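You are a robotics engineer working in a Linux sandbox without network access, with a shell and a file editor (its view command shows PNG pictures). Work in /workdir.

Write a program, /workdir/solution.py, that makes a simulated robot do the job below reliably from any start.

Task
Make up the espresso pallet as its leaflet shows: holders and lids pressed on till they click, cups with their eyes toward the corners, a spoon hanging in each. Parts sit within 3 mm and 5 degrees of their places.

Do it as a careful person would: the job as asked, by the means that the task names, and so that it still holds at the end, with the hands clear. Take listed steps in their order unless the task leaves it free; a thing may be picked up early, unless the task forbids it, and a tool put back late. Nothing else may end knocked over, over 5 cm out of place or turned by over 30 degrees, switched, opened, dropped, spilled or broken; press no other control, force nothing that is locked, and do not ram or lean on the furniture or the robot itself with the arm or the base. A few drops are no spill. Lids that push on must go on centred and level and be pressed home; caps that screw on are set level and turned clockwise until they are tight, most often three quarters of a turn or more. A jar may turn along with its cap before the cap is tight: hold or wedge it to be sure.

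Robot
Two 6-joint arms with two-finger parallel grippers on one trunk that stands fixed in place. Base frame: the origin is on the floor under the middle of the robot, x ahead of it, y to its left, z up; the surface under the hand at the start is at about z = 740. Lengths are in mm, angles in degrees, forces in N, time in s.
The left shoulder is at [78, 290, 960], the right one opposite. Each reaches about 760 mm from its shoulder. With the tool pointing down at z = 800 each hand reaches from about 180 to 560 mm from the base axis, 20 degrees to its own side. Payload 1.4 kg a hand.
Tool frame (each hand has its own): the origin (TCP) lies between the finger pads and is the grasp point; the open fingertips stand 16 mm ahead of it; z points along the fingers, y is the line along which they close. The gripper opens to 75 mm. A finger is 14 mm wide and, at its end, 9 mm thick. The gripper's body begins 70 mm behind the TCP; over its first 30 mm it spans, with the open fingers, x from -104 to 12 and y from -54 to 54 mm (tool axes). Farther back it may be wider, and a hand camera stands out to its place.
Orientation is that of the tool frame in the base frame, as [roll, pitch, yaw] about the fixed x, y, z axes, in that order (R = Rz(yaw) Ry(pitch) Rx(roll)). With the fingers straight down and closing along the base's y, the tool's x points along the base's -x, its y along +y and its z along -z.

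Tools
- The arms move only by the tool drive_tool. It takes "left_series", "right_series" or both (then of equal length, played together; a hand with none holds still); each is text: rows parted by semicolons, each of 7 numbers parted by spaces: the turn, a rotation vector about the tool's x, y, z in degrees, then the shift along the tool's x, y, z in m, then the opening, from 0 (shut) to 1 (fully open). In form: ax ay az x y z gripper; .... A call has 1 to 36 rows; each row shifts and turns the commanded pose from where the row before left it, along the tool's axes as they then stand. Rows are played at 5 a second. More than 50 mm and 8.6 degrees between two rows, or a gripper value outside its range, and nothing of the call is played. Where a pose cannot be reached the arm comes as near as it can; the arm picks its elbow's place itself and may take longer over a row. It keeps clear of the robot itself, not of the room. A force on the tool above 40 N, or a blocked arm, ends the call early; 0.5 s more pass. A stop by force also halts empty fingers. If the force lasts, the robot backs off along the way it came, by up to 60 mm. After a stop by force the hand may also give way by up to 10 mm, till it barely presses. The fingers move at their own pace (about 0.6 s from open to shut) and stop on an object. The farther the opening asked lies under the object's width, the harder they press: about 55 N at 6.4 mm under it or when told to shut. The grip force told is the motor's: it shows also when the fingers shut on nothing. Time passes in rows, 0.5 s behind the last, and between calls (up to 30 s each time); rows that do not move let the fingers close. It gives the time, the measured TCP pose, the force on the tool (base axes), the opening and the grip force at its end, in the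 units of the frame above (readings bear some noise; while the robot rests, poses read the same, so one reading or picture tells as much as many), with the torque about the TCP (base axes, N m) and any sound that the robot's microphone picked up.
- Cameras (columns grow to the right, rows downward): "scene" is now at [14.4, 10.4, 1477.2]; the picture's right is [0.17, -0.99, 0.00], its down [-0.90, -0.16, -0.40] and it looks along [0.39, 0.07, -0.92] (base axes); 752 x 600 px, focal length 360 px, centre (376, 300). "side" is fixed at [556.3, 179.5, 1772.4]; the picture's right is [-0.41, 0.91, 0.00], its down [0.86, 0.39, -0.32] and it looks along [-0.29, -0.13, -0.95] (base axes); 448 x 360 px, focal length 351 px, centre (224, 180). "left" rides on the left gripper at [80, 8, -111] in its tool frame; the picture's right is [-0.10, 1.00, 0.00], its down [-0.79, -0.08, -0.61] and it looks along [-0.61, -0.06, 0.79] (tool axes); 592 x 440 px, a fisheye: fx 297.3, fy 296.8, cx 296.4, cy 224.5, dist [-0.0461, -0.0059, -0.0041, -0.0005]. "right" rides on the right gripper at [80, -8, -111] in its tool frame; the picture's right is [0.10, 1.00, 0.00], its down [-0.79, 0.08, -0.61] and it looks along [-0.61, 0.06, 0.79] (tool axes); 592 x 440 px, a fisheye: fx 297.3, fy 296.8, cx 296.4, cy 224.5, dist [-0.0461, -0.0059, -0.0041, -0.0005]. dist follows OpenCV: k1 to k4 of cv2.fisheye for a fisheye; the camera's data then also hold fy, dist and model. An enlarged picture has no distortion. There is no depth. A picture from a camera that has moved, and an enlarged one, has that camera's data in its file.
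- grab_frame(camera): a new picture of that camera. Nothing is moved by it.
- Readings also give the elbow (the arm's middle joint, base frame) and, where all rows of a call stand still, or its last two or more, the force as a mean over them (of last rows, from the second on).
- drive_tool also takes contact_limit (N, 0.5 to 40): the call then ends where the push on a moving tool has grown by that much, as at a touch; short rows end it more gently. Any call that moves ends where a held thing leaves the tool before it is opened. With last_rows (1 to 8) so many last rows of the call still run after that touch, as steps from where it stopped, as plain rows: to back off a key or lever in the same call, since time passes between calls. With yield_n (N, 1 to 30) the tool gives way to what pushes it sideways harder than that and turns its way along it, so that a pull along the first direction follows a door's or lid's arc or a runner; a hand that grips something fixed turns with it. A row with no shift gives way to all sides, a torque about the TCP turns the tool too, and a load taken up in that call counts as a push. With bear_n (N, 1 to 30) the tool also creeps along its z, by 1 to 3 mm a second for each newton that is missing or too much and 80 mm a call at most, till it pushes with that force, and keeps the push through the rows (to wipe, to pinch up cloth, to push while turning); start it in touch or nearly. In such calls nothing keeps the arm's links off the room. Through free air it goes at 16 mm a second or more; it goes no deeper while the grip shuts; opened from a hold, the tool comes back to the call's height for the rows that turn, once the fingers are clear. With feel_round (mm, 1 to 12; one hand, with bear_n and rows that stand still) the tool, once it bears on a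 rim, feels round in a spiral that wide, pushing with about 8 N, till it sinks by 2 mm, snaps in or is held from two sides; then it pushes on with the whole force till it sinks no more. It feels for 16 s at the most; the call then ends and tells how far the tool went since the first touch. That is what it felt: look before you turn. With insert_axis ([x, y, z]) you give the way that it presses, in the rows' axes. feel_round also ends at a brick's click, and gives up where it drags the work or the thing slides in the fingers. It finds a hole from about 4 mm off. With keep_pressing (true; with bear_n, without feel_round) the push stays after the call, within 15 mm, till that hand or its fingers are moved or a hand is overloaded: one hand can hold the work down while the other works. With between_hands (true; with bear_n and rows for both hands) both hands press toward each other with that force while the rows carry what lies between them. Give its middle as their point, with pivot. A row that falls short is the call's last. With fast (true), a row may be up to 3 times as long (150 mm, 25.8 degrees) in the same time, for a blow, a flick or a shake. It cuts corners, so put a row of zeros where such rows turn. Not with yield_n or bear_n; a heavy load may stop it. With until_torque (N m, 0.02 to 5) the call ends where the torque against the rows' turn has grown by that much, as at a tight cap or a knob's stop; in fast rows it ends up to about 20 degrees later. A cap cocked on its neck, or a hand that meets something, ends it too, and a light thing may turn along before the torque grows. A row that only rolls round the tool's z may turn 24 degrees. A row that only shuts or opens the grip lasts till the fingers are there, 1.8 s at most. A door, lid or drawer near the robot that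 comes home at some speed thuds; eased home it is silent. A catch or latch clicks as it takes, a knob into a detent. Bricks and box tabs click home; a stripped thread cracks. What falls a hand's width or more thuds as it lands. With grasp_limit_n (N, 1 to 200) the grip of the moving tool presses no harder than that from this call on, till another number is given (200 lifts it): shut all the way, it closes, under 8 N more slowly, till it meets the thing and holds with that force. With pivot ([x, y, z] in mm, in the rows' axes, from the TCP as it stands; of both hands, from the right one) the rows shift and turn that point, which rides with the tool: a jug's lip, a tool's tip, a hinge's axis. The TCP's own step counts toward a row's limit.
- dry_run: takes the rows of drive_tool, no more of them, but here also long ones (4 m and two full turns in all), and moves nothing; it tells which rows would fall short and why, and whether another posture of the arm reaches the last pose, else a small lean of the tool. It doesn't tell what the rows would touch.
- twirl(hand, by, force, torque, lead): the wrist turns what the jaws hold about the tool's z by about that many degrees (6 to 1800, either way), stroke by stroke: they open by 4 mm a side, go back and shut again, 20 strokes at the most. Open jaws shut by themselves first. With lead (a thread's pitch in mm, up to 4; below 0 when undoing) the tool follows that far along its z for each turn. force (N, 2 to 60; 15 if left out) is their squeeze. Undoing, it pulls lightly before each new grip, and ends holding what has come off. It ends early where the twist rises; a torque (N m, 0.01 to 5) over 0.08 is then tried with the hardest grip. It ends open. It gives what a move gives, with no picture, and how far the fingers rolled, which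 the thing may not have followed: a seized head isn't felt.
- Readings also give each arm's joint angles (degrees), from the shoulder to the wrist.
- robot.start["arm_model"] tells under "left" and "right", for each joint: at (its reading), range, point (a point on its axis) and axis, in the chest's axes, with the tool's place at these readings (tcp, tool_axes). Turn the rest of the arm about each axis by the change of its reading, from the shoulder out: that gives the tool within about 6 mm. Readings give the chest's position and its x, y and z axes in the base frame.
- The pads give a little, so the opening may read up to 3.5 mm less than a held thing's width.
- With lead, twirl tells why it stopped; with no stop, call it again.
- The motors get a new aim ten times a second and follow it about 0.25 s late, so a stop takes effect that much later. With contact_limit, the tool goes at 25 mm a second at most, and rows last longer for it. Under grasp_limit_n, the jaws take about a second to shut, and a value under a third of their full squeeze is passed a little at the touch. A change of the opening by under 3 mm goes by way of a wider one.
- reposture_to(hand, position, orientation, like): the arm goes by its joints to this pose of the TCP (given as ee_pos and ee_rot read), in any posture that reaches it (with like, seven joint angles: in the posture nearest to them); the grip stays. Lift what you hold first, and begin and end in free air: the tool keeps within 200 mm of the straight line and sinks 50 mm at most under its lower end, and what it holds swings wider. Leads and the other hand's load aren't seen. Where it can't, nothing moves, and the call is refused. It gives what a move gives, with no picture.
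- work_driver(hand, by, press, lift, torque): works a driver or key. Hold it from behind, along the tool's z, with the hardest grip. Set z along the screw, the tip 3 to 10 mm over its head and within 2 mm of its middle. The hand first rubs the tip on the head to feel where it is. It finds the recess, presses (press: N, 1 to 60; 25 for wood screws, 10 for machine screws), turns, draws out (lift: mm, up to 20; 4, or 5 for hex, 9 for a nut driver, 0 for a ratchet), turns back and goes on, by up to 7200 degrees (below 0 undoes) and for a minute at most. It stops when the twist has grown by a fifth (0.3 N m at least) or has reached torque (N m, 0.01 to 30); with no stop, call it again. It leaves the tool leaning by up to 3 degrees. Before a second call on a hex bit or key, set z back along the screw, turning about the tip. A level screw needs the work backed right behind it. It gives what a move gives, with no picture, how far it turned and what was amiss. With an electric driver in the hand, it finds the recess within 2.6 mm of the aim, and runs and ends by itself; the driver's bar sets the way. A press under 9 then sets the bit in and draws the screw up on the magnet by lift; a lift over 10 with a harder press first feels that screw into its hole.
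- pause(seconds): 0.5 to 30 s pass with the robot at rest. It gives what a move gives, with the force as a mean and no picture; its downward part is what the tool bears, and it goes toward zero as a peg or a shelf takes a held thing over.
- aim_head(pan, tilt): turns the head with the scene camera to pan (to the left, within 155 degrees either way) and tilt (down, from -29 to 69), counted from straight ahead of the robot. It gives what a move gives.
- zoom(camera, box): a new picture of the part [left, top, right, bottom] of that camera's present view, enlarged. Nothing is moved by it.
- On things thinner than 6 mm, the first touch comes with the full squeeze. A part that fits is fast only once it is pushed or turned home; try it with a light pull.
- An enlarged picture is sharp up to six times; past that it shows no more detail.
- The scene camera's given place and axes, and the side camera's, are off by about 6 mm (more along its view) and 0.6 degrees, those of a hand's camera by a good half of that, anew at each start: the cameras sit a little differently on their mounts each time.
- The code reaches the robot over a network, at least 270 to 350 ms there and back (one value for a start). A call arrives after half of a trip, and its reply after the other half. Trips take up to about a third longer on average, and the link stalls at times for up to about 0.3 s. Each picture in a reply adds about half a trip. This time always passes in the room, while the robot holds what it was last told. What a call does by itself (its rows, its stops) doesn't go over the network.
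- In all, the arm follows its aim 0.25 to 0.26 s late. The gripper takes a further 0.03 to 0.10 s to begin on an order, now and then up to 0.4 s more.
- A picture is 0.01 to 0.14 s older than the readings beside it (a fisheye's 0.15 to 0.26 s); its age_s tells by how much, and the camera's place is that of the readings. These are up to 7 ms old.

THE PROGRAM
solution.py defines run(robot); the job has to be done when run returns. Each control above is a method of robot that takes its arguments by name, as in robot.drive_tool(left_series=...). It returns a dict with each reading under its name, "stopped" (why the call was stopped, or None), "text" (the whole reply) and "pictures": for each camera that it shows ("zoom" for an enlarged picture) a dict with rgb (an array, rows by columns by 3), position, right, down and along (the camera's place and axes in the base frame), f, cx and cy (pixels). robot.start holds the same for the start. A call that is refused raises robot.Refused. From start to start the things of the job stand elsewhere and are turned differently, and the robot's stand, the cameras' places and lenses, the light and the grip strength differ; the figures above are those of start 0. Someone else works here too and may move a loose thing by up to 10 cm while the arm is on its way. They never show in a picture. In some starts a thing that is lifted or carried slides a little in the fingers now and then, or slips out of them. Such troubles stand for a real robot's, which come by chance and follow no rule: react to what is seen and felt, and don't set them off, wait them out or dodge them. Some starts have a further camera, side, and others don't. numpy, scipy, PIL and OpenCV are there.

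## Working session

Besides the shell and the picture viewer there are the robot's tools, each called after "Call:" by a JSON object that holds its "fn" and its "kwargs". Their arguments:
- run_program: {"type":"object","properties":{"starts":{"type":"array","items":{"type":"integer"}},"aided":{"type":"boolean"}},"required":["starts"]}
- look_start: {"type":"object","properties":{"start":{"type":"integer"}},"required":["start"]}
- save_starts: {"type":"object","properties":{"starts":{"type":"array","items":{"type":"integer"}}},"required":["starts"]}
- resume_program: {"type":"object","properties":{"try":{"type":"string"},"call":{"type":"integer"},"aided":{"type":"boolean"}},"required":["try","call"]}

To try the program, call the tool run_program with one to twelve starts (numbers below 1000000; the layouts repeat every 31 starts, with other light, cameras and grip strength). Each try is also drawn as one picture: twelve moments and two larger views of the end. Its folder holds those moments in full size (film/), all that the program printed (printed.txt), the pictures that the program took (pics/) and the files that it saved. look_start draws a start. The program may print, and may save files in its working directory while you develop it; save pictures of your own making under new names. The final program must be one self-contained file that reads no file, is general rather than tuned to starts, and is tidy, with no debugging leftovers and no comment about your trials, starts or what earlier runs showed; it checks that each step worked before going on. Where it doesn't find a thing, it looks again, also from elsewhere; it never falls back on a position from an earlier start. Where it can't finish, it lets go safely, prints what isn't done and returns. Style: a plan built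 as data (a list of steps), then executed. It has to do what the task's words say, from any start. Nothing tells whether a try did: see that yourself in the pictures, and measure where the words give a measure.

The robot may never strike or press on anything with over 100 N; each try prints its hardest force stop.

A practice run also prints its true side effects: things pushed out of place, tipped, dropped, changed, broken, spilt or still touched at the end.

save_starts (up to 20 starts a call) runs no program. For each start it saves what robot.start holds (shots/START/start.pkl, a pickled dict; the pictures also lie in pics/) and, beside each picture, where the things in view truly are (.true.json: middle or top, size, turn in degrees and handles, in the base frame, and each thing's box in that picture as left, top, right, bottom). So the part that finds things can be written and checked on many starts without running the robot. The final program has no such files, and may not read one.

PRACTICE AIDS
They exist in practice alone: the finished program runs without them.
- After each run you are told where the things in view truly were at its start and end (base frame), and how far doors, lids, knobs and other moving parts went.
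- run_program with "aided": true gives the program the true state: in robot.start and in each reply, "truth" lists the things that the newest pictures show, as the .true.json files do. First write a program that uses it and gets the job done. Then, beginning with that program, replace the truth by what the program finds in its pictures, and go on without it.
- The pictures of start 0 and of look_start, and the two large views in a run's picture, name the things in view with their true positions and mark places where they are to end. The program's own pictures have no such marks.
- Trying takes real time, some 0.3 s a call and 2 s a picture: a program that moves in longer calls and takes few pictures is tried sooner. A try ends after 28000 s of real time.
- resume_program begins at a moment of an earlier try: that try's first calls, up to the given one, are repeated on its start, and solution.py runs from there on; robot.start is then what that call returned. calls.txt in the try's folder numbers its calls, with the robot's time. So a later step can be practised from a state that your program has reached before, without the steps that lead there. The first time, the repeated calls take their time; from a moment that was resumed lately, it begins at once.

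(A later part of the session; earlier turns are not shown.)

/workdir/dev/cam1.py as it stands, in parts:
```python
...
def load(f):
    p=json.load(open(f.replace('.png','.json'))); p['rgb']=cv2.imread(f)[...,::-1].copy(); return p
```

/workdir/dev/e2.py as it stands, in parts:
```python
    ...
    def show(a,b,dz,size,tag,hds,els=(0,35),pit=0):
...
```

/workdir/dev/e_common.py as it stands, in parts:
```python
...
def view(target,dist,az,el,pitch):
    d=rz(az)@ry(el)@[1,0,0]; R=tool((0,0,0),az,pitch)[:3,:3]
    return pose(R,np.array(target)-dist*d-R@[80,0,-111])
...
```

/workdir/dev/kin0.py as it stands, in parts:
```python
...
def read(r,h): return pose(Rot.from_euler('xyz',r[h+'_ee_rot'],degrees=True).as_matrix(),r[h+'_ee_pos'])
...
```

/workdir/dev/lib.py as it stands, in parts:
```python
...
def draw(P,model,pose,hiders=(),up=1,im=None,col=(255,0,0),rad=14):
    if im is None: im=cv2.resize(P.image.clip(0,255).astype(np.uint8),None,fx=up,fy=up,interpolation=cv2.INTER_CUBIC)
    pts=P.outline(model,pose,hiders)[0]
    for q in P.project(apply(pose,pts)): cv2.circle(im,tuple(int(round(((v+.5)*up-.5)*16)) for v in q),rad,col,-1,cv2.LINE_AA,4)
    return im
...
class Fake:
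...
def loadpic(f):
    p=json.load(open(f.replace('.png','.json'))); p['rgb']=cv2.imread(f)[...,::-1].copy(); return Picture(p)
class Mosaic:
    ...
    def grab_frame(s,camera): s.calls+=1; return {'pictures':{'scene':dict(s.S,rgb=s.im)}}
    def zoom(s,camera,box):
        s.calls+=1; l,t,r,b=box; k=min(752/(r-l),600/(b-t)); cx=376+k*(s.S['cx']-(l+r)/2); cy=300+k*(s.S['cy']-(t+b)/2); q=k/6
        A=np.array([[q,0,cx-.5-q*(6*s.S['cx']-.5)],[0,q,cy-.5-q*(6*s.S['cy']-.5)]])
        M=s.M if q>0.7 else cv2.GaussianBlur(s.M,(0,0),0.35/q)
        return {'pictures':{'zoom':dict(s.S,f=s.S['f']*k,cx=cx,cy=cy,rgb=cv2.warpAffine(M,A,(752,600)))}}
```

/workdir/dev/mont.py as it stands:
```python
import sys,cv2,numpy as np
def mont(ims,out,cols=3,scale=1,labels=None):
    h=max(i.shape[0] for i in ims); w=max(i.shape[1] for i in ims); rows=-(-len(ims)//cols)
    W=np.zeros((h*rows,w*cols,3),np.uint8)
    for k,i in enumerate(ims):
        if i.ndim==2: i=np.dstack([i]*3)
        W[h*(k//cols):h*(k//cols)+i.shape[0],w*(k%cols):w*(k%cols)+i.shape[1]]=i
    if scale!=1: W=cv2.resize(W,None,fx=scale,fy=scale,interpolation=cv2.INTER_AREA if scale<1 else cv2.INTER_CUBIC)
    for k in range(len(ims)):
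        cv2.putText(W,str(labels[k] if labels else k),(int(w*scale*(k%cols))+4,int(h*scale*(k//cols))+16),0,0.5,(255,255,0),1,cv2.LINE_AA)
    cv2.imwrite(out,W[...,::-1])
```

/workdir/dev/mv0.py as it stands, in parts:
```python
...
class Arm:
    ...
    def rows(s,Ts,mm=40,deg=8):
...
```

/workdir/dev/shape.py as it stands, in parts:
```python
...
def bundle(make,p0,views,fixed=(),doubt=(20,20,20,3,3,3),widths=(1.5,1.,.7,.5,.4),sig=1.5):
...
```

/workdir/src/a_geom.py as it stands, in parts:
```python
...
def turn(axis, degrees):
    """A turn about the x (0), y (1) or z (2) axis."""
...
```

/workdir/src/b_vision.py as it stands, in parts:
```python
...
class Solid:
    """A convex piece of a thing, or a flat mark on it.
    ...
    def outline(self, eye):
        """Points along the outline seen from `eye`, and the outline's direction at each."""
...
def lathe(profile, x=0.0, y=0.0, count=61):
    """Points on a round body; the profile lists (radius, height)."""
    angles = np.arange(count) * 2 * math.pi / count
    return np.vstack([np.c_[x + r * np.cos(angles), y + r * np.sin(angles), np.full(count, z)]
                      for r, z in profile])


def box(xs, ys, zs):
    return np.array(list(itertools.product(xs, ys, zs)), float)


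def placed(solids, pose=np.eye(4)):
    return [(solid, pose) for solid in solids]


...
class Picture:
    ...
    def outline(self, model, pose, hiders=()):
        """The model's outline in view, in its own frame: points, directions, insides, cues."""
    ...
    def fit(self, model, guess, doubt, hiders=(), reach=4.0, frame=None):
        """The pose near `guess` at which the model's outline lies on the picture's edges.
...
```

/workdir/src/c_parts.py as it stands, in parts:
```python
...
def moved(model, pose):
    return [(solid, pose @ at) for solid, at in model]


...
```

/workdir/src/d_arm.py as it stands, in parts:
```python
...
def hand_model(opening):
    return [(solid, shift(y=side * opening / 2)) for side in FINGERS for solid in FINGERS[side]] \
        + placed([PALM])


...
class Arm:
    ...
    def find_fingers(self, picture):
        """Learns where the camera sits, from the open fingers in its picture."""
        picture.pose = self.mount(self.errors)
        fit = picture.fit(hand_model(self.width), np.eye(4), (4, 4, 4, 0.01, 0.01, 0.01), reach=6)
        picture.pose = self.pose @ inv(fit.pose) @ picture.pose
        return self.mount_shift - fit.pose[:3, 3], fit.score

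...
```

Call:
{"fn": "resume_program", "kwargs": {"try": "009_start9", "call": 101, "aided": true}}

```text
start 9: the program ran to its end; ended at 303 s after 62 calls; force stops 0; side effects: none; picture: runs/010_start9/film.png
truly, at the start (base frame, mm): pallet plate middle [295.0, 103.0, 756.0], turned -95.0 degrees; espresso cup middle [260.0, 273.0, 779.0], turned -178.0 degrees; mocha spoon middle [482.0, -42.0, 789.0], turned 179.0 degrees; espresso cup middle [293.0, 356.0, 779.0], turned 34.0 degrees; mocha spoon middle [481.0, -80.0, 789.0], turned 179.0 degrees; espresso cup middle [365.0, 252.0, 779.0], turned 173.0 degrees; mocha spoon middle [481.0, -118.0, 789.0], turned 179.0 degrees; espresso cup middle [427.0, 364.0, 779.0], turned -52.0 degrees; mocha spoon middle [480.0, -156.0, 789.0], turned 179.0 degrees; cup holder middle [540.0, -232.0, 752.0], turned -180.0 degrees; espresso lid middle [565.0, 362.0, 748.0], turned 152.0 degrees; cup holder middle [272.0, -142.0, 752.0], turned 42.0 degrees; espresso lid middle [485.0, 261.0, 748.0], turned 50.0 degrees; cup holder middle [280.0, -46.0, 752.0], turned 143.0 degrees; espresso lid middle [541.0, 160.0, 748.0], turned -133.0 degrees; cup holder middle [376.0, -191.0, 752.0], turned 83.0 degrees
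truly, at the end (base frame, mm): pallet plate middle [292.0, 105.0, 756.0], turned -95.0 degrees; espresso cup middle [260.0, 273.0, 779.0], turned -178.0 degrees; mocha spoon middle [482.0, -42.0, 789.0], turned 179.0 degrees; espresso cup middle [293.0, 356.0, 779.0], turned 34.0 degrees; mocha spoon middle [481.0, -80.0, 789.0], turned 179.0 degrees; espresso cup middle [365.0, 252.0, 779.0], turned 173.0 degrees; mocha spoon middle [481.0, -118.0, 789.0], turned 179.0 degrees; espresso cup middle [427.0, 364.0, 779.0], turned -52.0 degrees; mocha spoon middle [480.0, -157.0, 789.0], turned -179.0 degrees; cup holder middle [540.0, -232.0, 752.0], turned -180.0 degrees; espresso lid middle [565.0, 362.0, 748.0], turned 152.0 degrees; cup holder middle [272.0, -142.0, 752.0], turned 42.0 degrees; espresso lid middle [485.0, 261.0, 748.0], turned 50.0 degrees; cup holder middle [254.0, 152.0, 780.0], turned 84.0 degrees; espresso lid middle [541.0, 160.0, 748.0], turned -133.0 degrees; cup holder middle [245.0, 67.0, 779.0], turned 174.0 degrees
.0]]
0 0 0 0 0 -0.0015 0 {} [257.7, 144.2, 782.6] [0.3, -0.8, 11.0] 53.8 [] False [[257.0, 150.0, 780.0]]
0 0 0 0 0 -0.0015 0 {} [257.8, 144.0, 783.0] [1.0, -1.3, 5.3] 53.7 [] False [[257.0, 150.0, 780.0]]
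0 0 0 0 0 -0.0015 0 {} [258.0, 144.3, 783.3] [2.9, -2.0, 1.5] 53.7 [] False [[257.0, 150.0, 780.0]]
0 0 0 0 0 -0.0015 0 {} [257.7, 144.4, 783.8] [2.8, -1.9, -3.9] 53.7 [] False [[256.0, 150.0, 780.0]]
0 0 0 0 0 -0.0015 0 {} [256.7, 144.5, 784.9] [1.7, -0.9, -4.4] 53.7 [] False [[256.0, 151.0, 781.0]]
0 0 0 0 0 -0.0015 0 {} [256.2, 145.7, 786.5] [0.0, -0.9, -6.0] 53.7 [] False [[255.0, 151.0, 782.0]]
0 0 0 0 0 -0.0015 0 {} [256.0, 145.7, 787.6] [1.0, -1.5, -5.8] 53.7 [] False [[255.0, 152.0, 784.0]]
0 0 0 0 0 -0.0015 0 {} [256.4, 145.0, 789.2] [1.0, 0.7, -4.8] 53.7 [] False [[255.0, 151.0, 785.0]]
0 0 0 0 0 -0.0015 0 {} [256.1, 145.3, 790.8] [0.6, -0.7, -6.7] 53.7 [] False [[255.0, 151.0, 787.0]]
0 0 0 0 0 -0.0015 0 {} [256.3, 145.4, 791.8] [0.6, 0.4, -4.7] 53.7 [] False [[255.0, 151.0, 788.0]]
0 0 0 0 0 -0.0015 0 {} [255.7, 145.1, 793.5] [1.3, -0.6, -4.4] 53.7 [] False [[255.0, 152.0, 790.0]]
0 0 0 0 0 0 0.9 {} [255.3, 146.0, 793.1] [0.2, 0.5, -0.6] 68.1 [] False [[254.0, 152.0, 780.0]]
0 0 0 0 0 0 0 {} [255.4, 145.5, 793.4] [-2.4, 2.2, -0.3] 53.9 [] False [[254.0, 152.0, 780.0]]
0 0 0 0 0 0.0015 0 {} [255.7, 145.7, 793.5] [-0.8, -0.4, 0.7] 53.9 [] False [[254.0, 152.0, 780.0]]
0 0 0 0 0 0.0015 0 {} [255.8, 145.7, 793.1] [-0.5, 0.5, 5.0] 53.9 [] False [[254.0, 152.0, 780.0]]
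0 0 0 0 0 0.0015 0 {} [255.7, 145.9, 792.8] [-0.7, 0.6, 10.4] 53.9 [] False [[254.0, 152.0, 780.0]]
0 0 0 0 0 0.0015 0 {} [255.2, 145.4, 792.6] [-1.0, 0.7, 14.1] 53.9 [] False [[254.0, 152.0, 780.0]]
0 0 0 0 0 0.0015 0 {} [255.4, 145.7, 792.4] [-1.5, 0.5, 16.4] 53.9 [] False [[254.0, 152.0, 780.0]]
0 0 0 0 0 0.0015 0 {} [255.6, 146.2, 792.0] [-0.8, 0.5, 20.0] 53.9 [] False [[254.0, 152.0, 780.0]]
0 0 0 0 0 0.0015 0 {} [254.4, 147.4, 791.0] [-0.5, -1.2, 25.1] 53.9 [] False [[254.0, 152.0, 780.0]]
0 0 0 0 0 0.0015 0 {} [253.9, 147.8, 790.7] [0.6, -0.6, 25.6] 53.9 [] False [[254.0, 152.0, 780.0]]
0 0 0 0 0 0.0015 0 {} [253.2, 148.0, 789.7] [0.5, -1.1, 28.6] 53.9 [] False [[254.0, 152.0, 780.0]]
0 0 0 0 0 0.0015 0 {} [252.5, 148.7, 788.6] [3.0, -2.0, 31.3] 53.9 [] False [[254.0, 152.0, 780.0]]
0 0 0 0 0 0 0.9 {} [254.1, 147.0, 782.6] [-2.3, 1.0, 9.1] 68.0 [] False [[254.0, 152.0, 780.0]]
0 0 0 0 0 -0.03 0.9 {} [256.5, 144.7, 808.5] [2.3, -1.4, -2.8] 68.1 [] False [[254.0, 152.0, 780.0]]
```

```bash
cd /workdir; head -8 runs/010_start9/printed.txt; grep -c snap runs/010_start9/printed.txt; cat > dev/ov.py <<'EOF'
exec(open('/workdir/dev/lib.py').read())
K={k.name:k for k in (HOLDER,CUP,LID,SPOON,RACK,PLATE,LEAFLET)}
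def run_pics(run):
    calls=[l.split() for l in open(f'/workdir/runs/{run}/calls.txt') if l.split() and l.split()[0].isdigit()]
    pc=[int(c[0]) for c in calls if c[3] in('zoom','grab_frame')]
    fs=sorted(glob.glob(f'/workdir/runs/{run}/pics/*.png'),key=lambda f:int(f.split('/')[-1].split('_')[0]))
    fs=[f for f in fs if not f.split('/')[-1].startswith('000')]
    return dict(zip(pc[::-1],fs[::-1]))
def seen(run): return {s[0]:s for s in pickle.load(open(f'/workdir/runs/{run}/seen.pkl','rb'))}
def pic_of(run,call):
    s=seen(run)[call]; P=loadpic(run_pics(run)[call]); P.pose=s[3]@s[5]; return P,s
def overlay(run,call,up=1):
    P,s=pic_of(run,call); k=K[s[2].split()[-1]]; H=moved(hand_model(s[4]),s[3])
    im=draw(P,k.model,s[7],H,up); im=draw(P,hand_model(s[4]),s[3],(),up,im,(0,255,255)); return im
if __name__=='__main__' and len(sys.argv)>2:
    mont([overlay(sys.argv[1],int(c)) for c in sys.argv[2:]],'/tmp/m.png',3,1,sys.argv[2:])
EOF
python3 dev/ov.py 009_start9 52 58 85 89 96 106
```

```text
0 0 0 0 0 0 0 {} [257.8, 143.9, 783.4] [-2.0, 1.9, 1.2] 53.8 [] False [[257.0, 150.0, 780.0]]
0 0 0 0 0 0.0015 0 {} [257.7, 143.7, 782.9] [-1.5, 1.4, 7.7] 53.8 [] False [[257.0, 150.0, 780.0]]
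0 0 0 0 0 0.0015 0 {} [257.9, 144.3, 782.5] [-0.1, -0.1, 11.2] 53.8 [] False [[257.0, 150.0, 780.0]]
0 0 0 0 0 0.0015 0 {} [257.4, 143.9, 782.3] [-0.8, -0.3, 14.8] 53.8 [] False [[257.0, 150.0, 780.0]]
0 0 0 0 0 0.0015 0 {} [257.6, 144.4, 782.0] [-1.5, 0.8, 20.3] 53.8 [] False [[257.0, 150.0, 780.0]]
0 0 0 0 0 -0.0015 0 {} [257.7, 144.4, 782.2] [0.3, -0.5, 16.8] 53.8 [] False [[257.0, 150.0, 780.0]]
0 0 0 0 0 -0.0015 0 {} [257.7, 144.2, 782.6] [0.3, -0.8, 11.0] 53.8 [] False [[257.0, 150.0, 780.0]]
0 0 0 0 0 -0.0015 0 {} [257.8, 144.0, 783.0] [1.0, -1.3, 5.3] 53.7 [] False [[257.0, 150.0, 780.0]]
0
```

View /tmp/m.png

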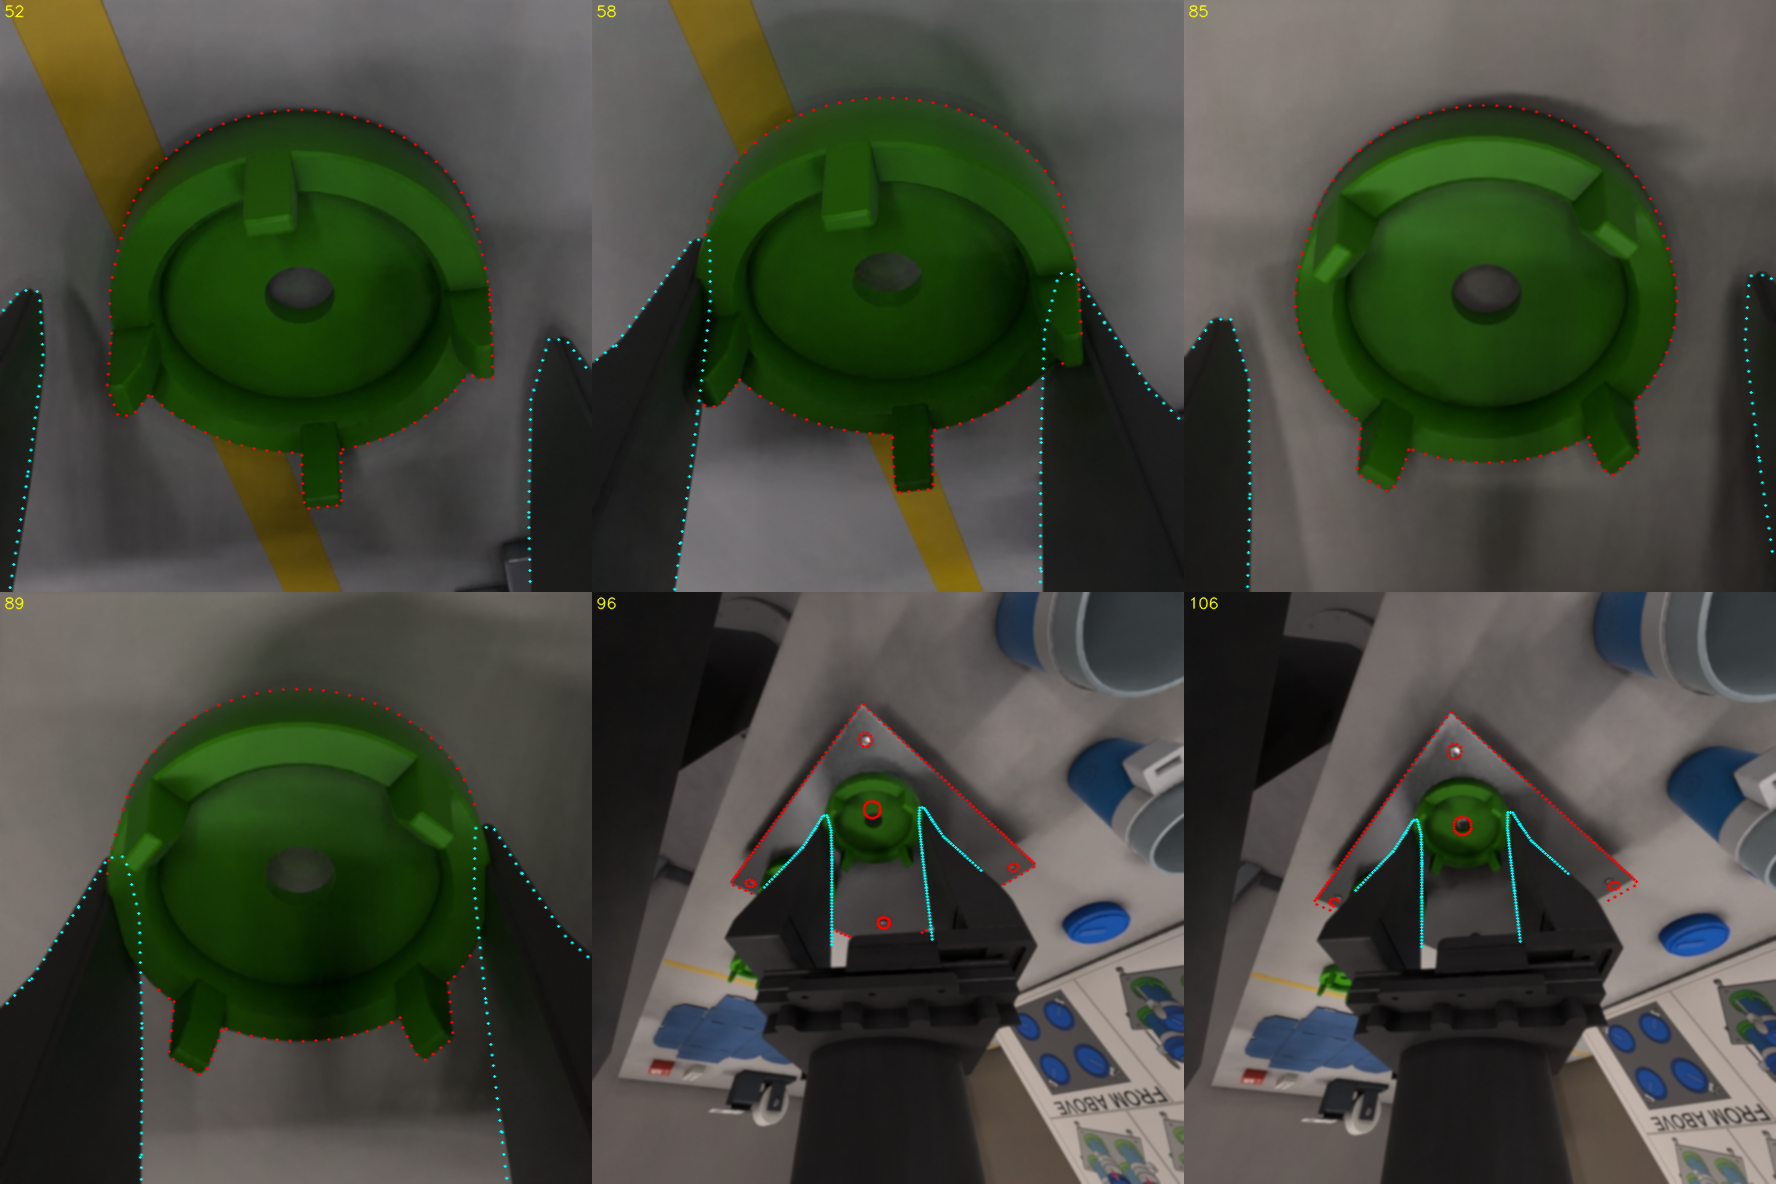

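```bash
cd /workdir; cat > solution.py <<'EOF'
def run(robot):
    def d(rows,**k):
        r=robot.drive_tool(right_series=rows,**k)
        h=[l for l in r['text'].split('\n') if 'heard' in l or 'felt' in l or 'feel' in l]
        t=robot.grab_frame(camera='right')['truth']
        print(rows[:30],k.keys(),r['right_ee_pos'],r['right_ft_force'],r['right_moment'],h,r['stopped'],[(x['centre'],x['tilt'],x['foot_top_z']) for x in t if ('holder' in x['name'] and x['centre'][1]>0) or 'plate' in x['name']])
    d('0 0 0 0 0 0 0')
    d('0 0 0 0.0004 0 0.003 0')
    robot.zoom(camera='right',box=[200,130,400,330])
    d(';'.join(['0 0 0 0 0 0 0']*5),bear_n=12,feel_round=3,insert_axis=[0.149,0,0.989])
    robot.zoom(camera='right',box=[200,130,400,330])
    d('0 0 0 0 0 0 0')
    d('0 0 0 0 0 0 0.9')
    d('0 0 0 -0.003 0 -0.02 0.9')
EOF
```

```text
(no output)
```

Call:
{"fn": "resume_program", "kwargs": {"try": "009_start9", "call": 69, "aided": true}}

```text
start 9: the program ran to its end; ended at 210 s after 14 calls; force stops 0; side effects: none; picture: runs/011_start9/film.png
truly, at the start (base frame, mm): pallet plate middle [295.0, 103.0, 756.0], turned -95.0 degrees; espresso cup middle [260.0, 273.0, 779.0], turned -178.0 degrees; mocha spoon middle [482.0, -42.0, 789.0], turned 179.0 degrees; espresso cup middle [293.0, 356.0, 779.0], turned 34.0 degrees; mocha spoon middle [481.0, -80.0, 789.0], turned 179.0 degrees; espresso cup middle [365.0, 252.0, 779.0], turned 173.0 degrees; mocha spoon middle [481.0, -118.0, 789.0], turned 179.0 degrees; espresso cup middle [427.0, 364.0, 779.0], turned -52.0 degrees; mocha spoon middle [480.0, -156.0, 789.0], turned 179.0 degrees; cup holder middle [540.0, -232.0, 752.0], turned -180.0 degrees; espresso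 lid middle [565.0, 362.0, 748.0], turned 152.0 degrees; cup holder middle [272.0, -142.0, 752.0], turned 42.0 degrees; espresso lid middle [485.0, 261.0, 748.0], turned 50.0 degrees; cup holder middle [280.0, -46.0, 752.0], turned 143.0 degrees; espresso lid middle [541.0, 160.0, 748.0], turned -133.0 degrees; cup holder middle [376.0, -191.0, 752.0], turned 83.0 degrees
truly, at the end (base frame, mm): pallet plate middle [295.0, 103.0, 756.0], turned -95.0 degrees; espresso cup middle [260.0, 273.0, 779.0], turned -178.0 degrees; mocha spoon middle [482.0, -42.0, 789.0], turned 179.0 degrees; espresso cup middle [293.0, 356.0, 779.0], turned 34.0 degrees; mocha spoon middle [481.0, -80.0, 789.0], turned 179.0 degrees; espresso cup middle [365.0, 252.0, 779.0], turned 173.0 degrees; mocha spoon middle [481.0, -118.0, 789.0], turned 179.0 degrees; espresso cup middle [427.0, 364.0, 779.0], turned -52.0 degrees; mocha spoon middle [480.0, -157.0, 789.0], turned -179.0 degrees; cup holder middle [540.0, -232.0, 752.0], turned -180.0 degrees; espresso lid middle [565.0, 362.0, 748.0], turned 152.0 degrees; cup holder middle [272.0, -142.0, 752.0], turned 42.0 degrees; espresso lid middle [485.0, 261.0, 748.0], turned 50.0 degrees; cup holder middle [280.0, -46.0, 752.0], turned 143.0 degrees; espresso lid middle [541.0, 160.0, 748.0], turned -133.0 degrees; cup holder middle [248.0, 64.0, 779.0], turned 174.0 degrees
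0 0 0 0 0 0 0 dict_keys([]) [248.9, 74.1, 789.2] [-0.1, 0.3, 0.9] [-0.01, -0.01, 0.01] [] None [([295.0, 103.0, 756.0], 0, [740.0, 771.0]), ([249.0, 65.0, 780.0], 0, [768.0, 793.0])]
0 0 0 0.0004 0 0.003 0 dict_keys([]) [249.1, 73.9, 788.0] [0.3, 2.0, 5.0] [-0.1, -0.07, -0.01] [] None [([295.0, 103.0, 756.0], 0, [740.0, 771.0]), ([248.0, 64.0, 780.0], 0, [767.0, 792.0])]
0 0 0 0 0 0 0;0 0 0 0 0 0 0;0  dict_keys(['bear_n', 'feel_round', 'insert_axis']) [248.2, 74.1, 788.3] [-0.8, -3.0, 1.4] [0.03, -0.04, -0.02] [] stopped in row 5 (right hand): it sank and bears again, or is held from two sides; the commanded pose is now the measured one [([295.0, 103.0, 756.0], 0, [740.0, 771.0]), ([248.0, 64.0, 780.0], 1, [767.0, 793.0])]
0 0 0 0 0 0 0 dict_keys([]) [248.1, 74.1, 788.3] [-0.2, -1.4, 2.3] [0.05, -0.05, 0.02] [] None [([295.0, 103.0, 756.0], 0, [740.0, 771.0]), ([248.0, 64.0, 780.0], 1, [767.0, 793.0])]
0 0 0 0 0 0 0.9 dict_keys([]) [246.6, 74.9, 788.6] [0.0, 2.0, 2.3] [-0.05, -0.01, -0.01] [] None [([295.0, 103.0, 756.0], 0, [740.0, 771.0]), ([248.0, 64.0, 779.0], 0, [767.0, 792.0])]
0 0 0 -0.003 0 -0.02 0.9 dict_keys([]) [245.7, 73.4, 806.0] [0.6, 2.2, -2.7] [0.05, 0.04, 0.01] [] None [([295.0, 103.0, 756.0], 0, [740.0, 771.0]), ([248.0, 64.0, 779.0], 0, [767.0, 792.0])]
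```

```bash
cd /workdir; cat > solution.py <<'EOF'
def run(robot):
    def d(rows,**k):
        r=robot.drive_tool(right_series=rows,**k)
        h=[l for l in r['text'].split('\n') if 'heard' in l or 'felt' in l or 'feel' in l]
        t=robot.grab_frame(camera='right')['truth']
        print(rows[:30],r['right_ee_pos'],r['right_ft_force'],r['right_moment'],h,r['stopped'],[(x['centre'],x['tilt']) for x in t if ('holder' in x['name'] and x['centre'][1]>0)])
    d('0 0 0 0 0 0 0')
    d('0 0 0 0 0 0 0.9')
    d('0 0 0 0.0004 0 0.003 0.9')
    d('0 0 0 0.0004 0 0.003 0.9')
    robot.zoom(camera='right',box=[200,130,400,330])
    d('0 0 0 -0.0012 0 -0.009 0.9')
    d('0 0 0 0 0 0 0')
    for i in range(5): d('0 0 0 0.0002 0 0.0015 0')
    d('0 0 0 0 0 0 0.9')
    d('0 0 0 -0.003 0 -0.02 0.9')
EOF
```

```text
(no output)
```

Call:
{"fn": "resume_program", "kwargs": {"try": "009_start9", "call": 69, "aided": true}}

```text
start 9: the program ran to its end; ended at 213 s after 27 calls; force stops 0; side effects: none; picture: runs/012_start9/film.png
truly, at the start (base frame, mm): pallet plate middle [295.0, 103.0, 756.0], turned -95.0 degrees; espresso cup middle [260.0, 273.0, 779.0], turned -178.0 degrees; mocha spoon middle [482.0, -42.0, 789.0], turned 179.0 degrees; espresso cup middle [293.0, 356.0, 779.0], turned 34.0 degrees; mocha spoon middle [481.0, -80.0, 789.0], turned 179.0 degrees; espresso cup middle [365.0, 252.0, 779.0], turned 173.0 degrees; mocha spoon middle [481.0, -118.0, 789.0], turned 179.0 degrees; espresso cup middle [427.0, 364.0, 779.0], turned -52.0 degrees; mocha spoon middle [480.0, -156.0, 789.0], turned 179.0 degrees; cup holder middle [540.0, -232.0, 752.0], turned -180.0 degrees; espresso lid middle [565.0, 362.0, 748.0],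 turned 152.0 degrees; cup holder middle [272.0, -142.0, 752.0], turned 42.0 degrees; espresso lid middle [485.0, 261.0, 748.0], turned 50.0 degrees; cup holder middle [280.0, -46.0, 752.0], turned 143.0 degrees; espresso lid middle [541.0, 160.0, 748.0], turned -133.0 degrees; cup holder middle [376.0, -191.0, 752.0], turned 83.0 degrees
truly, at the end (base frame, mm): pallet plate middle [295.0, 103.0, 756.0], turned -95.0 degrees; espresso cup middle [260.0, 273.0, 779.0], turned -178.0 degrees; mocha spoon middle [482.0, -42.0, 789.0], turned 179.0 degrees; espresso cup middle [293.0, 356.0, 779.0], turned 34.0 degrees; mocha spoon middle [481.0, -80.0, 789.0], turned 179.0 degrees; espresso cup middle [365.0, 252.0, 779.0], turned 173.0 degrees; mocha spoon middle [481.0, -118.0, 789.0], turned 179.0 degrees; espresso cup middle [427.0, 364.0, 779.0], turned -52.0 degrees; mocha spoon middle [480.0, -157.0, 789.0], turned -179.0 degrees; cup holder middle [540.0, -232.0, 752.0], turned -180.0 degrees; espresso lid middle [565.0, 362.0, 748.0], turned 152.0 degrees; cup holder middle [272.0, -142.0, 752.0], turned 42.0 degrees; espresso lid middle [485.0, 261.0, 748.0], turned 50.0 degrees; cup holder middle [280.0, -46.0, 752.0], turned 143.0 degrees; espresso lid middle [541.0, 160.0, 748.0], turned -133.0 degrees; cup holder middle [248.0, 64.0, 780.0], turned 174.0 degrees
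0 0 0 0 0 0 0 [248.9, 74.1, 789.2] [-0.1, 0.3, 0.9] [-0.01, -0.01, 0.01] [] None [([249.0, 65.0, 780.0], 0)]
0 0 0 0 0 0 0.9 [248.8, 74.0, 789.1] [0.3, 1.0, 1.4] [-0.04, 0.06, 0.01] [] None [([249.0, 65.0, 781.0], 0)]
0 0 0 0.0004 0 0.003 0.9 [249.3, 73.9, 788.0] [-1.1, 1.2, 4.3] [-0.09, -0.1, 0.04] [] None [([249.0, 65.0, 781.0], 0)]
0 0 0 0.0004 0 0.003 0.9 [248.9, 73.6, 787.2] [-2.9, -5.2, 9.5] [-0.09, -0.15, 0.02] [] None [([249.0, 65.0, 781.0], 0)]
0 0 0 -0.0012 0 -0.009 0.9 [248.9, 73.6, 790.2] [2.1, 5.4, -2.0] [0.01, 0.0, 0.0] [] None [([249.0, 65.0, 781.0], 0)]
0 0 0 0 0 0 0 [249.2, 73.8, 790.7] [-1.1, -1.5, 0.0] [-0.03, 0.02, 0.0] [] None [([248.0, 65.0, 781.0], 0)]
0 0 0 0.0002 0 0.0015 0 [248.8, 74.1, 790.2] [-1.4, -2.1, 1.5] [-0.02, -0.01, 0.01] [] None [([248.0, 65.0, 781.0], 0)]
0 0 0 0.0002 0 0.0015 0 [249.6, 73.7, 789.7] [-0.9, -2.5, 2.7] [-0.04, 0.01, 0.0] [] None [([248.0, 65.0, 780.0], 0)]
0 0 0 0.0002 0 0.0015 0 [248.9, 73.6, 788.7] [-0.3, -2.0, 3.3] [-0.17, 0.03, 0.01] ['heard: snap'] None [([248.0, 64.0, 780.0], 0)]
0 0 0 0.0002 0 0.0015 0 [249.1, 73.3, 788.3] [-2.0, -3.5, 7.3] [-0.24, 0.0, -0.04] [] None [([248.0, 64.0, 780.0], 0)]
0 0 0 0.0002 0 0.0015 0 [249.2, 73.0, 788.2] [-0.8, -0.7, 9.0] [-0.14, 0.0, -0.05] [] None [([248.0, 64.0, 780.0], 0)]
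0 0 0 0 0 0 0.9 [249.4, 73.6, 789.0] [-0.4, 0.0, 1.7] [-0.03, -0.01, 0.03] [] None [([248.0, 64.0, 780.0], 0)]
0 0 0 -0.003 0 -0.02 0.9 [249.4, 73.4, 802.5] [-0.1, -0.4, -2.1] [0.06, -0.05, -0.03] [] None [([248.0, 64.0, 780.0], 0)]
```

```bash
cd /workdir; ls shots | tr '\n' ' '; cat > /tmp/t.py <<'EOF'
exec(open('dev/lib.py').read())
import os
R=[]
for n in sorted(map(int,os.listdir('shots'))):
    F=Fake(n); o=f'{n}'
    for s in SIDES:
        a=Arm(F,s); m,sc=a.find_fingers(a.lens); ax=a.given_mount[:3,:3]
        o+=f' | {a.given_mount[:3,3]} f{a.lens.focal[0]:.0f} {m@ax} {sc:.2f}'; R.append(m@ax)
    print(o)
print(np.mean(R,0),np.std(R,0))
EOF
python3 /tmp/t.py
```

```text
0 1 10 11 2 3 4 5 6 7 8 9 0 | [  80.61    7.37 -109.77] f297 [ 1.06  0.08 -1.52] 0.99 | [  81.21   -9.04 -110.22] f297 [ 3.23 -1.52  5.77] 0.93
1 | [  79.94    8.16 -109.52] f297 [ 3.78  2.5  -3.16] 0.97 | [  79.     -7.41 -110.33] f297 [-0.15 -3.48  0.53] 0.99
2 | [  80.19    8.8  -109.63] f297 [-1.74 -0.41 -5.63] 0.89 | [  80.36   -6.66 -110.18] f297 [-4.12 -2.23  4.81] 0.96
3 | [  80.42    6.89 -109.28] f297 [-1.56 -1.79  1.22] 0.94 | [  80.57   -9.04 -110.28] f297 [ 4.23 -0.38 -0.9 ] 0.98
4 | [  80.83    7.63 -109.93] f297 [-0.43 -0.17  2.89] 0.96 | [  81.28   -8.11 -110.59] f297 [-0.15  1.86  0.42] 0.99
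5 | [  80.48    8.41 -109.9 ] f297 [-2.86  1.19  8.51] 0.93 | [  80.91   -6.77 -110.42] f297 [-3.34  0.78  3.93] 0.97
6 | [  79.73    7.46 -109.78] f297 [-0.79 -0.3  -1.13] 0.96 | [  79.58   -8.44 -110.62] f297 [-0.43  0.44 -1.73] 0.97
7 | [  79.63    7.96 -109.88] f297 [-0.2  -1.5  -4.12] 0.97 | [  79.04   -7.89 -110.17] f297 [ 1.5  -3.2  -7.03] 0.97
8 | [  80.74    7.32 -109.38] f297 [ 0.07 -2.5  -3.83] 0.96 | [  81.05   -8.83 -110.33] f297 [-0.45  0.31 -3.37] 0.97
9 | [  80.03    8.25 -109.54] f297 [ 0.56 -1.93 -0.51] 0.97 | [  79.38   -6.91 -110.42] f297 [ 0.13 -0.33  0.72] 0.98
10 | [  79.71    7.58 -109.59] f297 [0.3  0.65 5.35] 0.96 | [  79.38   -8.74 -110.47] f297 [ 2.75 -3.32  0.69] 0.97
11 | [  81.03    8.04 -109.96] f297 [ 0.96 -4.81  1.13] 0.96 | [  81.58   -7.24 -110.63] f297 [ 1.4  -2.08  5.14] 0.99
[ 0.16 -0.92  0.34] [2.03 1.78 3.82]
```

```bash
cd /workdir; python3 dev/ov.py 009_start3 52 56 61
```

```text
(no output)
```

View /tmp/m.png

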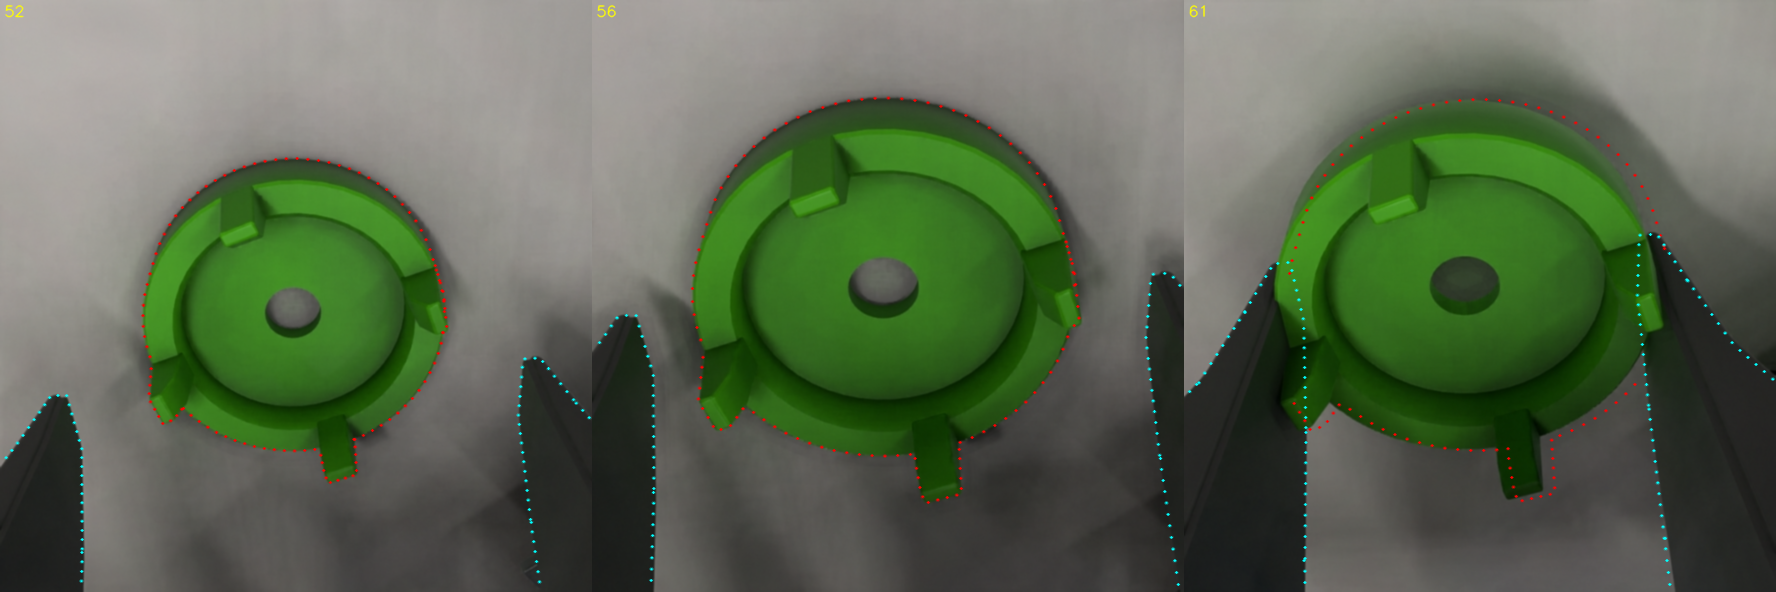

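```bash
cd /workdir; cat dev/shape.py | head -70; python3 - <<'EOF'
exec(open('dev/ov.py').read().replace("__name__=='__main__'","False"))
fs=run_pics('009_start9')
a=cv2.imread(fs[75])[...,::-1]; b=cv2.imread(fs[65])[...,::-1]; c=cv2.imread(fs[111])[...,::-1]
g=lambda i:(255*(i/255.)**0.7).astype(np.uint8)
mont([g(cv2.resize(b[470:590,310:430],None,fx=5,fy=5,interpolation=cv2.INTER_CUBIC)),g(cv2.resize(b[0:120,430:550],None,fx=5,fy=5,interpolation=cv2.INTER_CUBIC)),g(c)],'/tmp/m.png',3,0.9)
EOF
```

```text
import sys,pickle,glob; sys.path.insert(0,'/workdir/dev')
from mont import mont
exec(open('/workdir/src/a_geom.py').read()+open('/workdir/src/b_vision.py').read())
np.set_printoptions(precision=2,suppress=True,linewidth=170)
def draw(P,model,pose,hiders=(),up=1,im=None,col=(255,0,0)):
    if im is None: im=cv2.resize(P.image.clip(0,255).astype(np.uint8),None,fx=up,fy=up,interpolation=cv2.INTER_CUBIC)
    pts=P.outline(model,pose,hiders)[0]
    for q in P.project(apply(pose,pts)): cv2.circle(im,tuple(int(round(((v+.5)*up-.5)*16)) for v in q),14,col,-1,cv2.LINE_AA,4)
    return im
def crop(P,im,X,size,up=1,out=440):
    c=(P.project(np.array(X,float))+.5)*up; w=size*P.scale_at(np.array(X,float))*up/2
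    M=np.array([[out/2/w,0,out/2-c[0]*out/2/w],[0,out/2/w,out/2-c[1]*out/2/w]]); return cv2.warpAffine(im,M,(out,out),flags=cv2.INTER_LINEAR)[::-1,::-1]
def bundle(make,p0,views,fixed=(),doubt=(20,20,20,3,3,3),widths=(1.5,1.,.7,.5,.4),sig=1.5):
    names=[k for k in p0 if k not in fixed]; p=dict(p0); poses=[v[1] for v in views]
    mk=lambda p:[make(p,*v[2:]) for v in views] if len(views[0])>2 else [make(p)]*len(views)
    dbs=doubt if np.ndim(doubt)==2 else [doubt]*len(views)
    for w in widths:
        ms=mk(p); E=[]
        for i,v in enumerate(views):
            P=v[0]; m=ms[i]; poses[i]=P.fit(m,poses[i],dbs[i],reach=w*2).pose
            o=P.outline(m,poses[i]); px,n=P.normals(poses[i],*o[:3]); s=P.scale_at(poses[i][:3,3]); g,c=P.edges(px,n,o[3],max(2,w*s)); k=c>.2
            E.append((px[k]+n[k]*g[k,None],n[k],c[k],px[k],s,o[0][k]))
        from scipy.spatial import cKDTree
        def resid(m,i,pose):
            P=views[i][0]; eye=apply(inv(pose),P.pose[:3,3]); A=[];N=[]
            for solid,at in m:
                if solid.cue:
                    st=solid.step; solid.step=.15; a,t=solid.outline(apply(inv(at),eye)); solid.step=st
                    a=apply(at,a); A.append(a); N.append(t@at[:3,:3].T)
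            A=np.vstack(A);N=np.vstack(N); k=cKDTree(A).query(E[i][5])[1]
            px=P.project(apply(pose,A[k])); n=unit(P.project(apply(pose,A[k]+.2*N[k]))-px)[:,::-1]*[1,-1]; n*=np.sign(np.sum(n*E[i][1],1))[:,None]
            return np.sum((px-E[i][0])*n,1)*np.sqrt(E[i][2])/E[i][4]
        r0=[resid(ms[i],i,poses[i]) for i in range(len(views))]; off=np.r_[0,np.cumsum([len(r) for r in r0])]; r=np.concatenate(r0)
        J=np.zeros((len(r),len(names)+6*len(views)))
        for j,k in enumerate(names):
            mm=mk({**p,k:p[k]+.05}); J[:,j]=((np.concatenate([resid(mm[i],i,poses[i]) for i in range(len(views))])-r)/.05).clip(-3,3)
        for i in range(len(views)):
            for j in range(6): J[off[i]:off[i+1],len(names)+6*i+j]=(resid(ms[i],i,poses[i]@from_twist(np.eye(6)[j]*.02))-r0[i])/.02
        x=np.zeros(J.shape[1]); pr=np.r_[[1/sig**2]*len(names),1/np.square(dbs).ravel()]; d0=np.r_[[p[k]-p0[k] for k in names],np.zeros(6*len(views))]
        for it in range(8):
            W=1/(1+((r+J@x)/(w/2.5))**2)**2/.15**2; H=J.T*W@J+np.diag(pr); x=np.linalg.solve(H,-J.T*W@r-pr*d0)
        for j,k in enumerate(names): p[k]+=x[j]
        for i in range(len(views)): poses[i]=poses[i]@from_twist(x[len(names)+6*i:][:6])
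    sd=np.sqrt(np.diag(inv(H)))
    print(' '.join(f'{k}={p[k]:.2f}({sd[j]:.2f})' for j,k in enumerate(names)),'med res',np.median(abs(r+J@x)).round(3))
    return p,poses
import kin0
def pics(run):
    return [l for l in pickle.load(open(f'/workdir/runs/{run}/log.pkl','rb')) if l['kind']=='pic']
def truepic(l):
    P=Picture(l['pic'])
    if 'true' in l: P.pose=l['true']@inv(l['T'])@P.pose
    return P
def locate(P,m,pose,r=14,st=1.5):
    g=np.arange(-r,r+.1,st); v=unit(pose[:3,3]-P.pose[:3,3]); a=unit(np.cross(v,P.pose[:3,1])); b=np.cross(v,a); O=np.array([a*u+b*w+v*d for u in g for w in g for d in (-15,-8,0,8,15)])
    s=P.scan(m,pose,O,gap=max(1.5,P.scale_at(pose[:3,3])*1.)); best=None
    for k in np.argsort(-s)[:40:5]:
        f=P.fit(m,shift(*O[k])@pose,(10,10,10,1.5,1.5,3)); f=P.fit(m,f.pose,(10,10,10,1.5,1.5,3),reach=2)
        if best is None or f.score>best.score: best=f
    return best.pose
```

View /tmp/m.png

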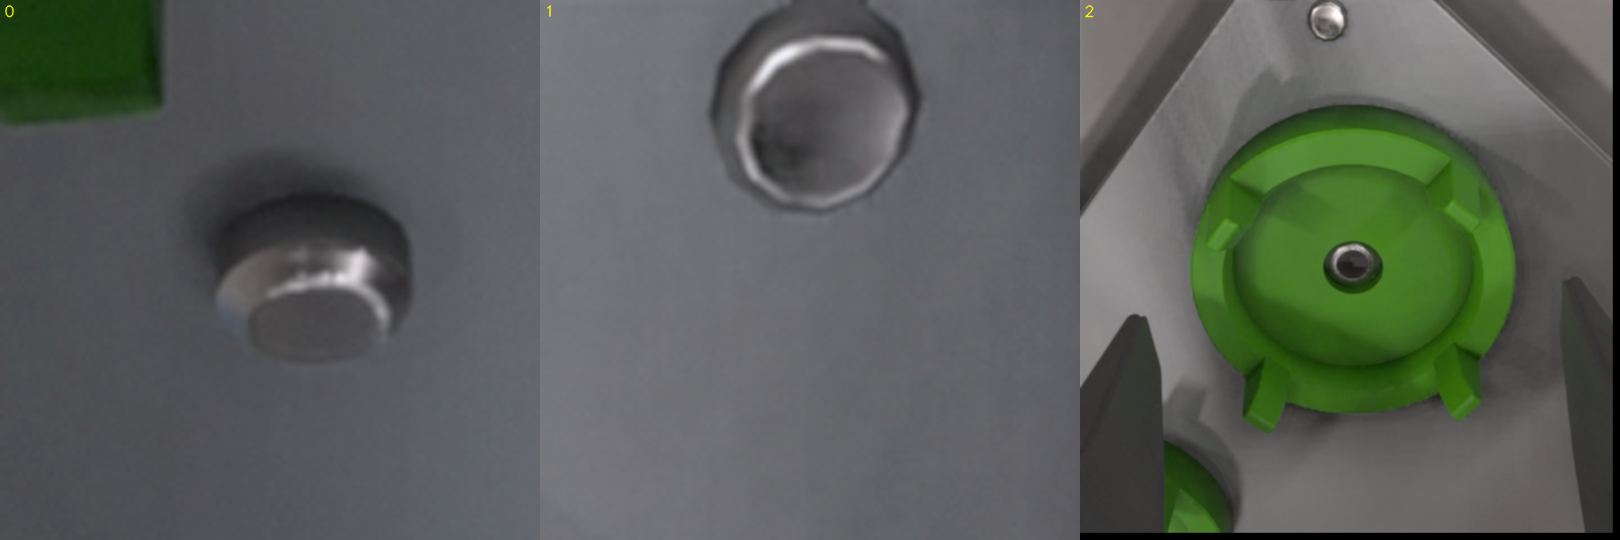

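```bash
cd /workdir; python3 - <<'EOF'
s=open('dev/shape.py').read()
a=s.index('def bundle'); b=s.index('import kin0')
t=s[a:b].replace("poses[i]=P.fit(m,poses[i],dbs[i],reach=w*2).pose","H_=getattr(P,'hid',()); poses[i]=P.fit(m,poses[i],dbs[i],H_,reach=w*2).pose").replace("o=P.outline(m,poses[i]);","o=P.outline(m,poses[i],H_);")
o=open('dev/ov.py').read()
o=o[:o.index("if __name__")]+t+'''def view(run,call,but=()):
    P,s=pic_of(run,call); P.hid=moved(hand_model(s[4]+2*(s[4]<60)),s[3]); return P,s[7]
'''
open('dev/ov.py','w').write(o)
open('dev/show.py','w').write("exec(open('/workdir/dev/ov.py').read())\nmont([overlay(sys.argv[1],int(c)) for c in sys.argv[2:]],'/tmp/m.png',3,0.85,sys.argv[2:])\n")
EOF
cat > /tmp/t.py <<'EOF'
exec(open('dev/ov.py').read())
V=[view('009_start9',c) for c in (49,52,58,65,79,82,85,89,97,111)]+[view('009_start3',c) for c in (52,56)]
def make(p):
    pr=Solid(np.r_[box((p['pi'],p['r']),(-p['pw'],p['pw']),(p['h']-.1,)),box((p['pi2'],),(-p['pw'],p['pw']),(p['pz'],)),box((p['ti'],p['to']),(-p['pw'],p['pw']),(p['H'],))],'green','holder',1.)
    return placed([Solid(lathe([(p['r'],0),(p['r'],p['h'])]),'green','holder'),Solid(lathe([(p['r2'],p['h2'])]),'light',flat=True),Solid(lathe([(p['ri'],p['h3'])]),'any',flat=True),Solid(lathe([(p['rh'],p['hf'])]),'any',flat=True,step=.7)])+[(pr,turn(2,90*k)) for k in range(4)]
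p0=dict(r=28.5,h=11.2,r2=28,h2=11.4,ri=22,h3=11.4,rh=5.2,hf=4.5,pi=22,pw=2.9,pi2=22.5,pz=19.8,ti=24.8,to=27,H=24.8)
def mk(p):
    m=make(p); m[0][0].planes=None; return m
p,poses=bundle(mk,p0,V,fixed=('r','pi'),doubt=(5,5,5,1,1,3),widths=(1.,.7,.5,.4))
print([ (q[:3,3]-v[1][:3,3]).round(1) for q,v in zip(poses,V)])
mont([draw(V[i][0],mk(p),poses[i],V[i][0].hid) for i in (1,2,6,7,9,11)],'/tmp/m.png',3,0.9)
EOF
python3 /tmp/t.py
```

```text
h=11.38(0.04) r2=28.58(0.02) h2=11.24(0.06) ri=22.94(0.01) h3=11.78(0.04) rh=5.48(0.01) hf=4.66(0.04) pw=2.87(0.01) pi2=22.63(0.07) pz=19.94(0.17) ti=25.06(0.05) to=27.22(0.02) H=24.86(0.04) med res 0.024
[array([ 0.7, -0.3, -1.3]), array([ 0.7, -0.3, -1. ]), array([ 0.6, -0.2, -0.9]), array([ 0.2,  0.7, -0.9]), array([ 0.3,  0.7, -1.1]), array([ 0.6, -0. , -1.3]), array([ 0.6,  0. , -1.1]), array([ 0.6,  0. , -1. ]), array([ 0.3, -0.5, -1.1]), array([ 0.4, -0.6, -1.3]), array([ 0.4,  0.3, -1.1]), array([ 0.3,  0.3, -0.9])]
```

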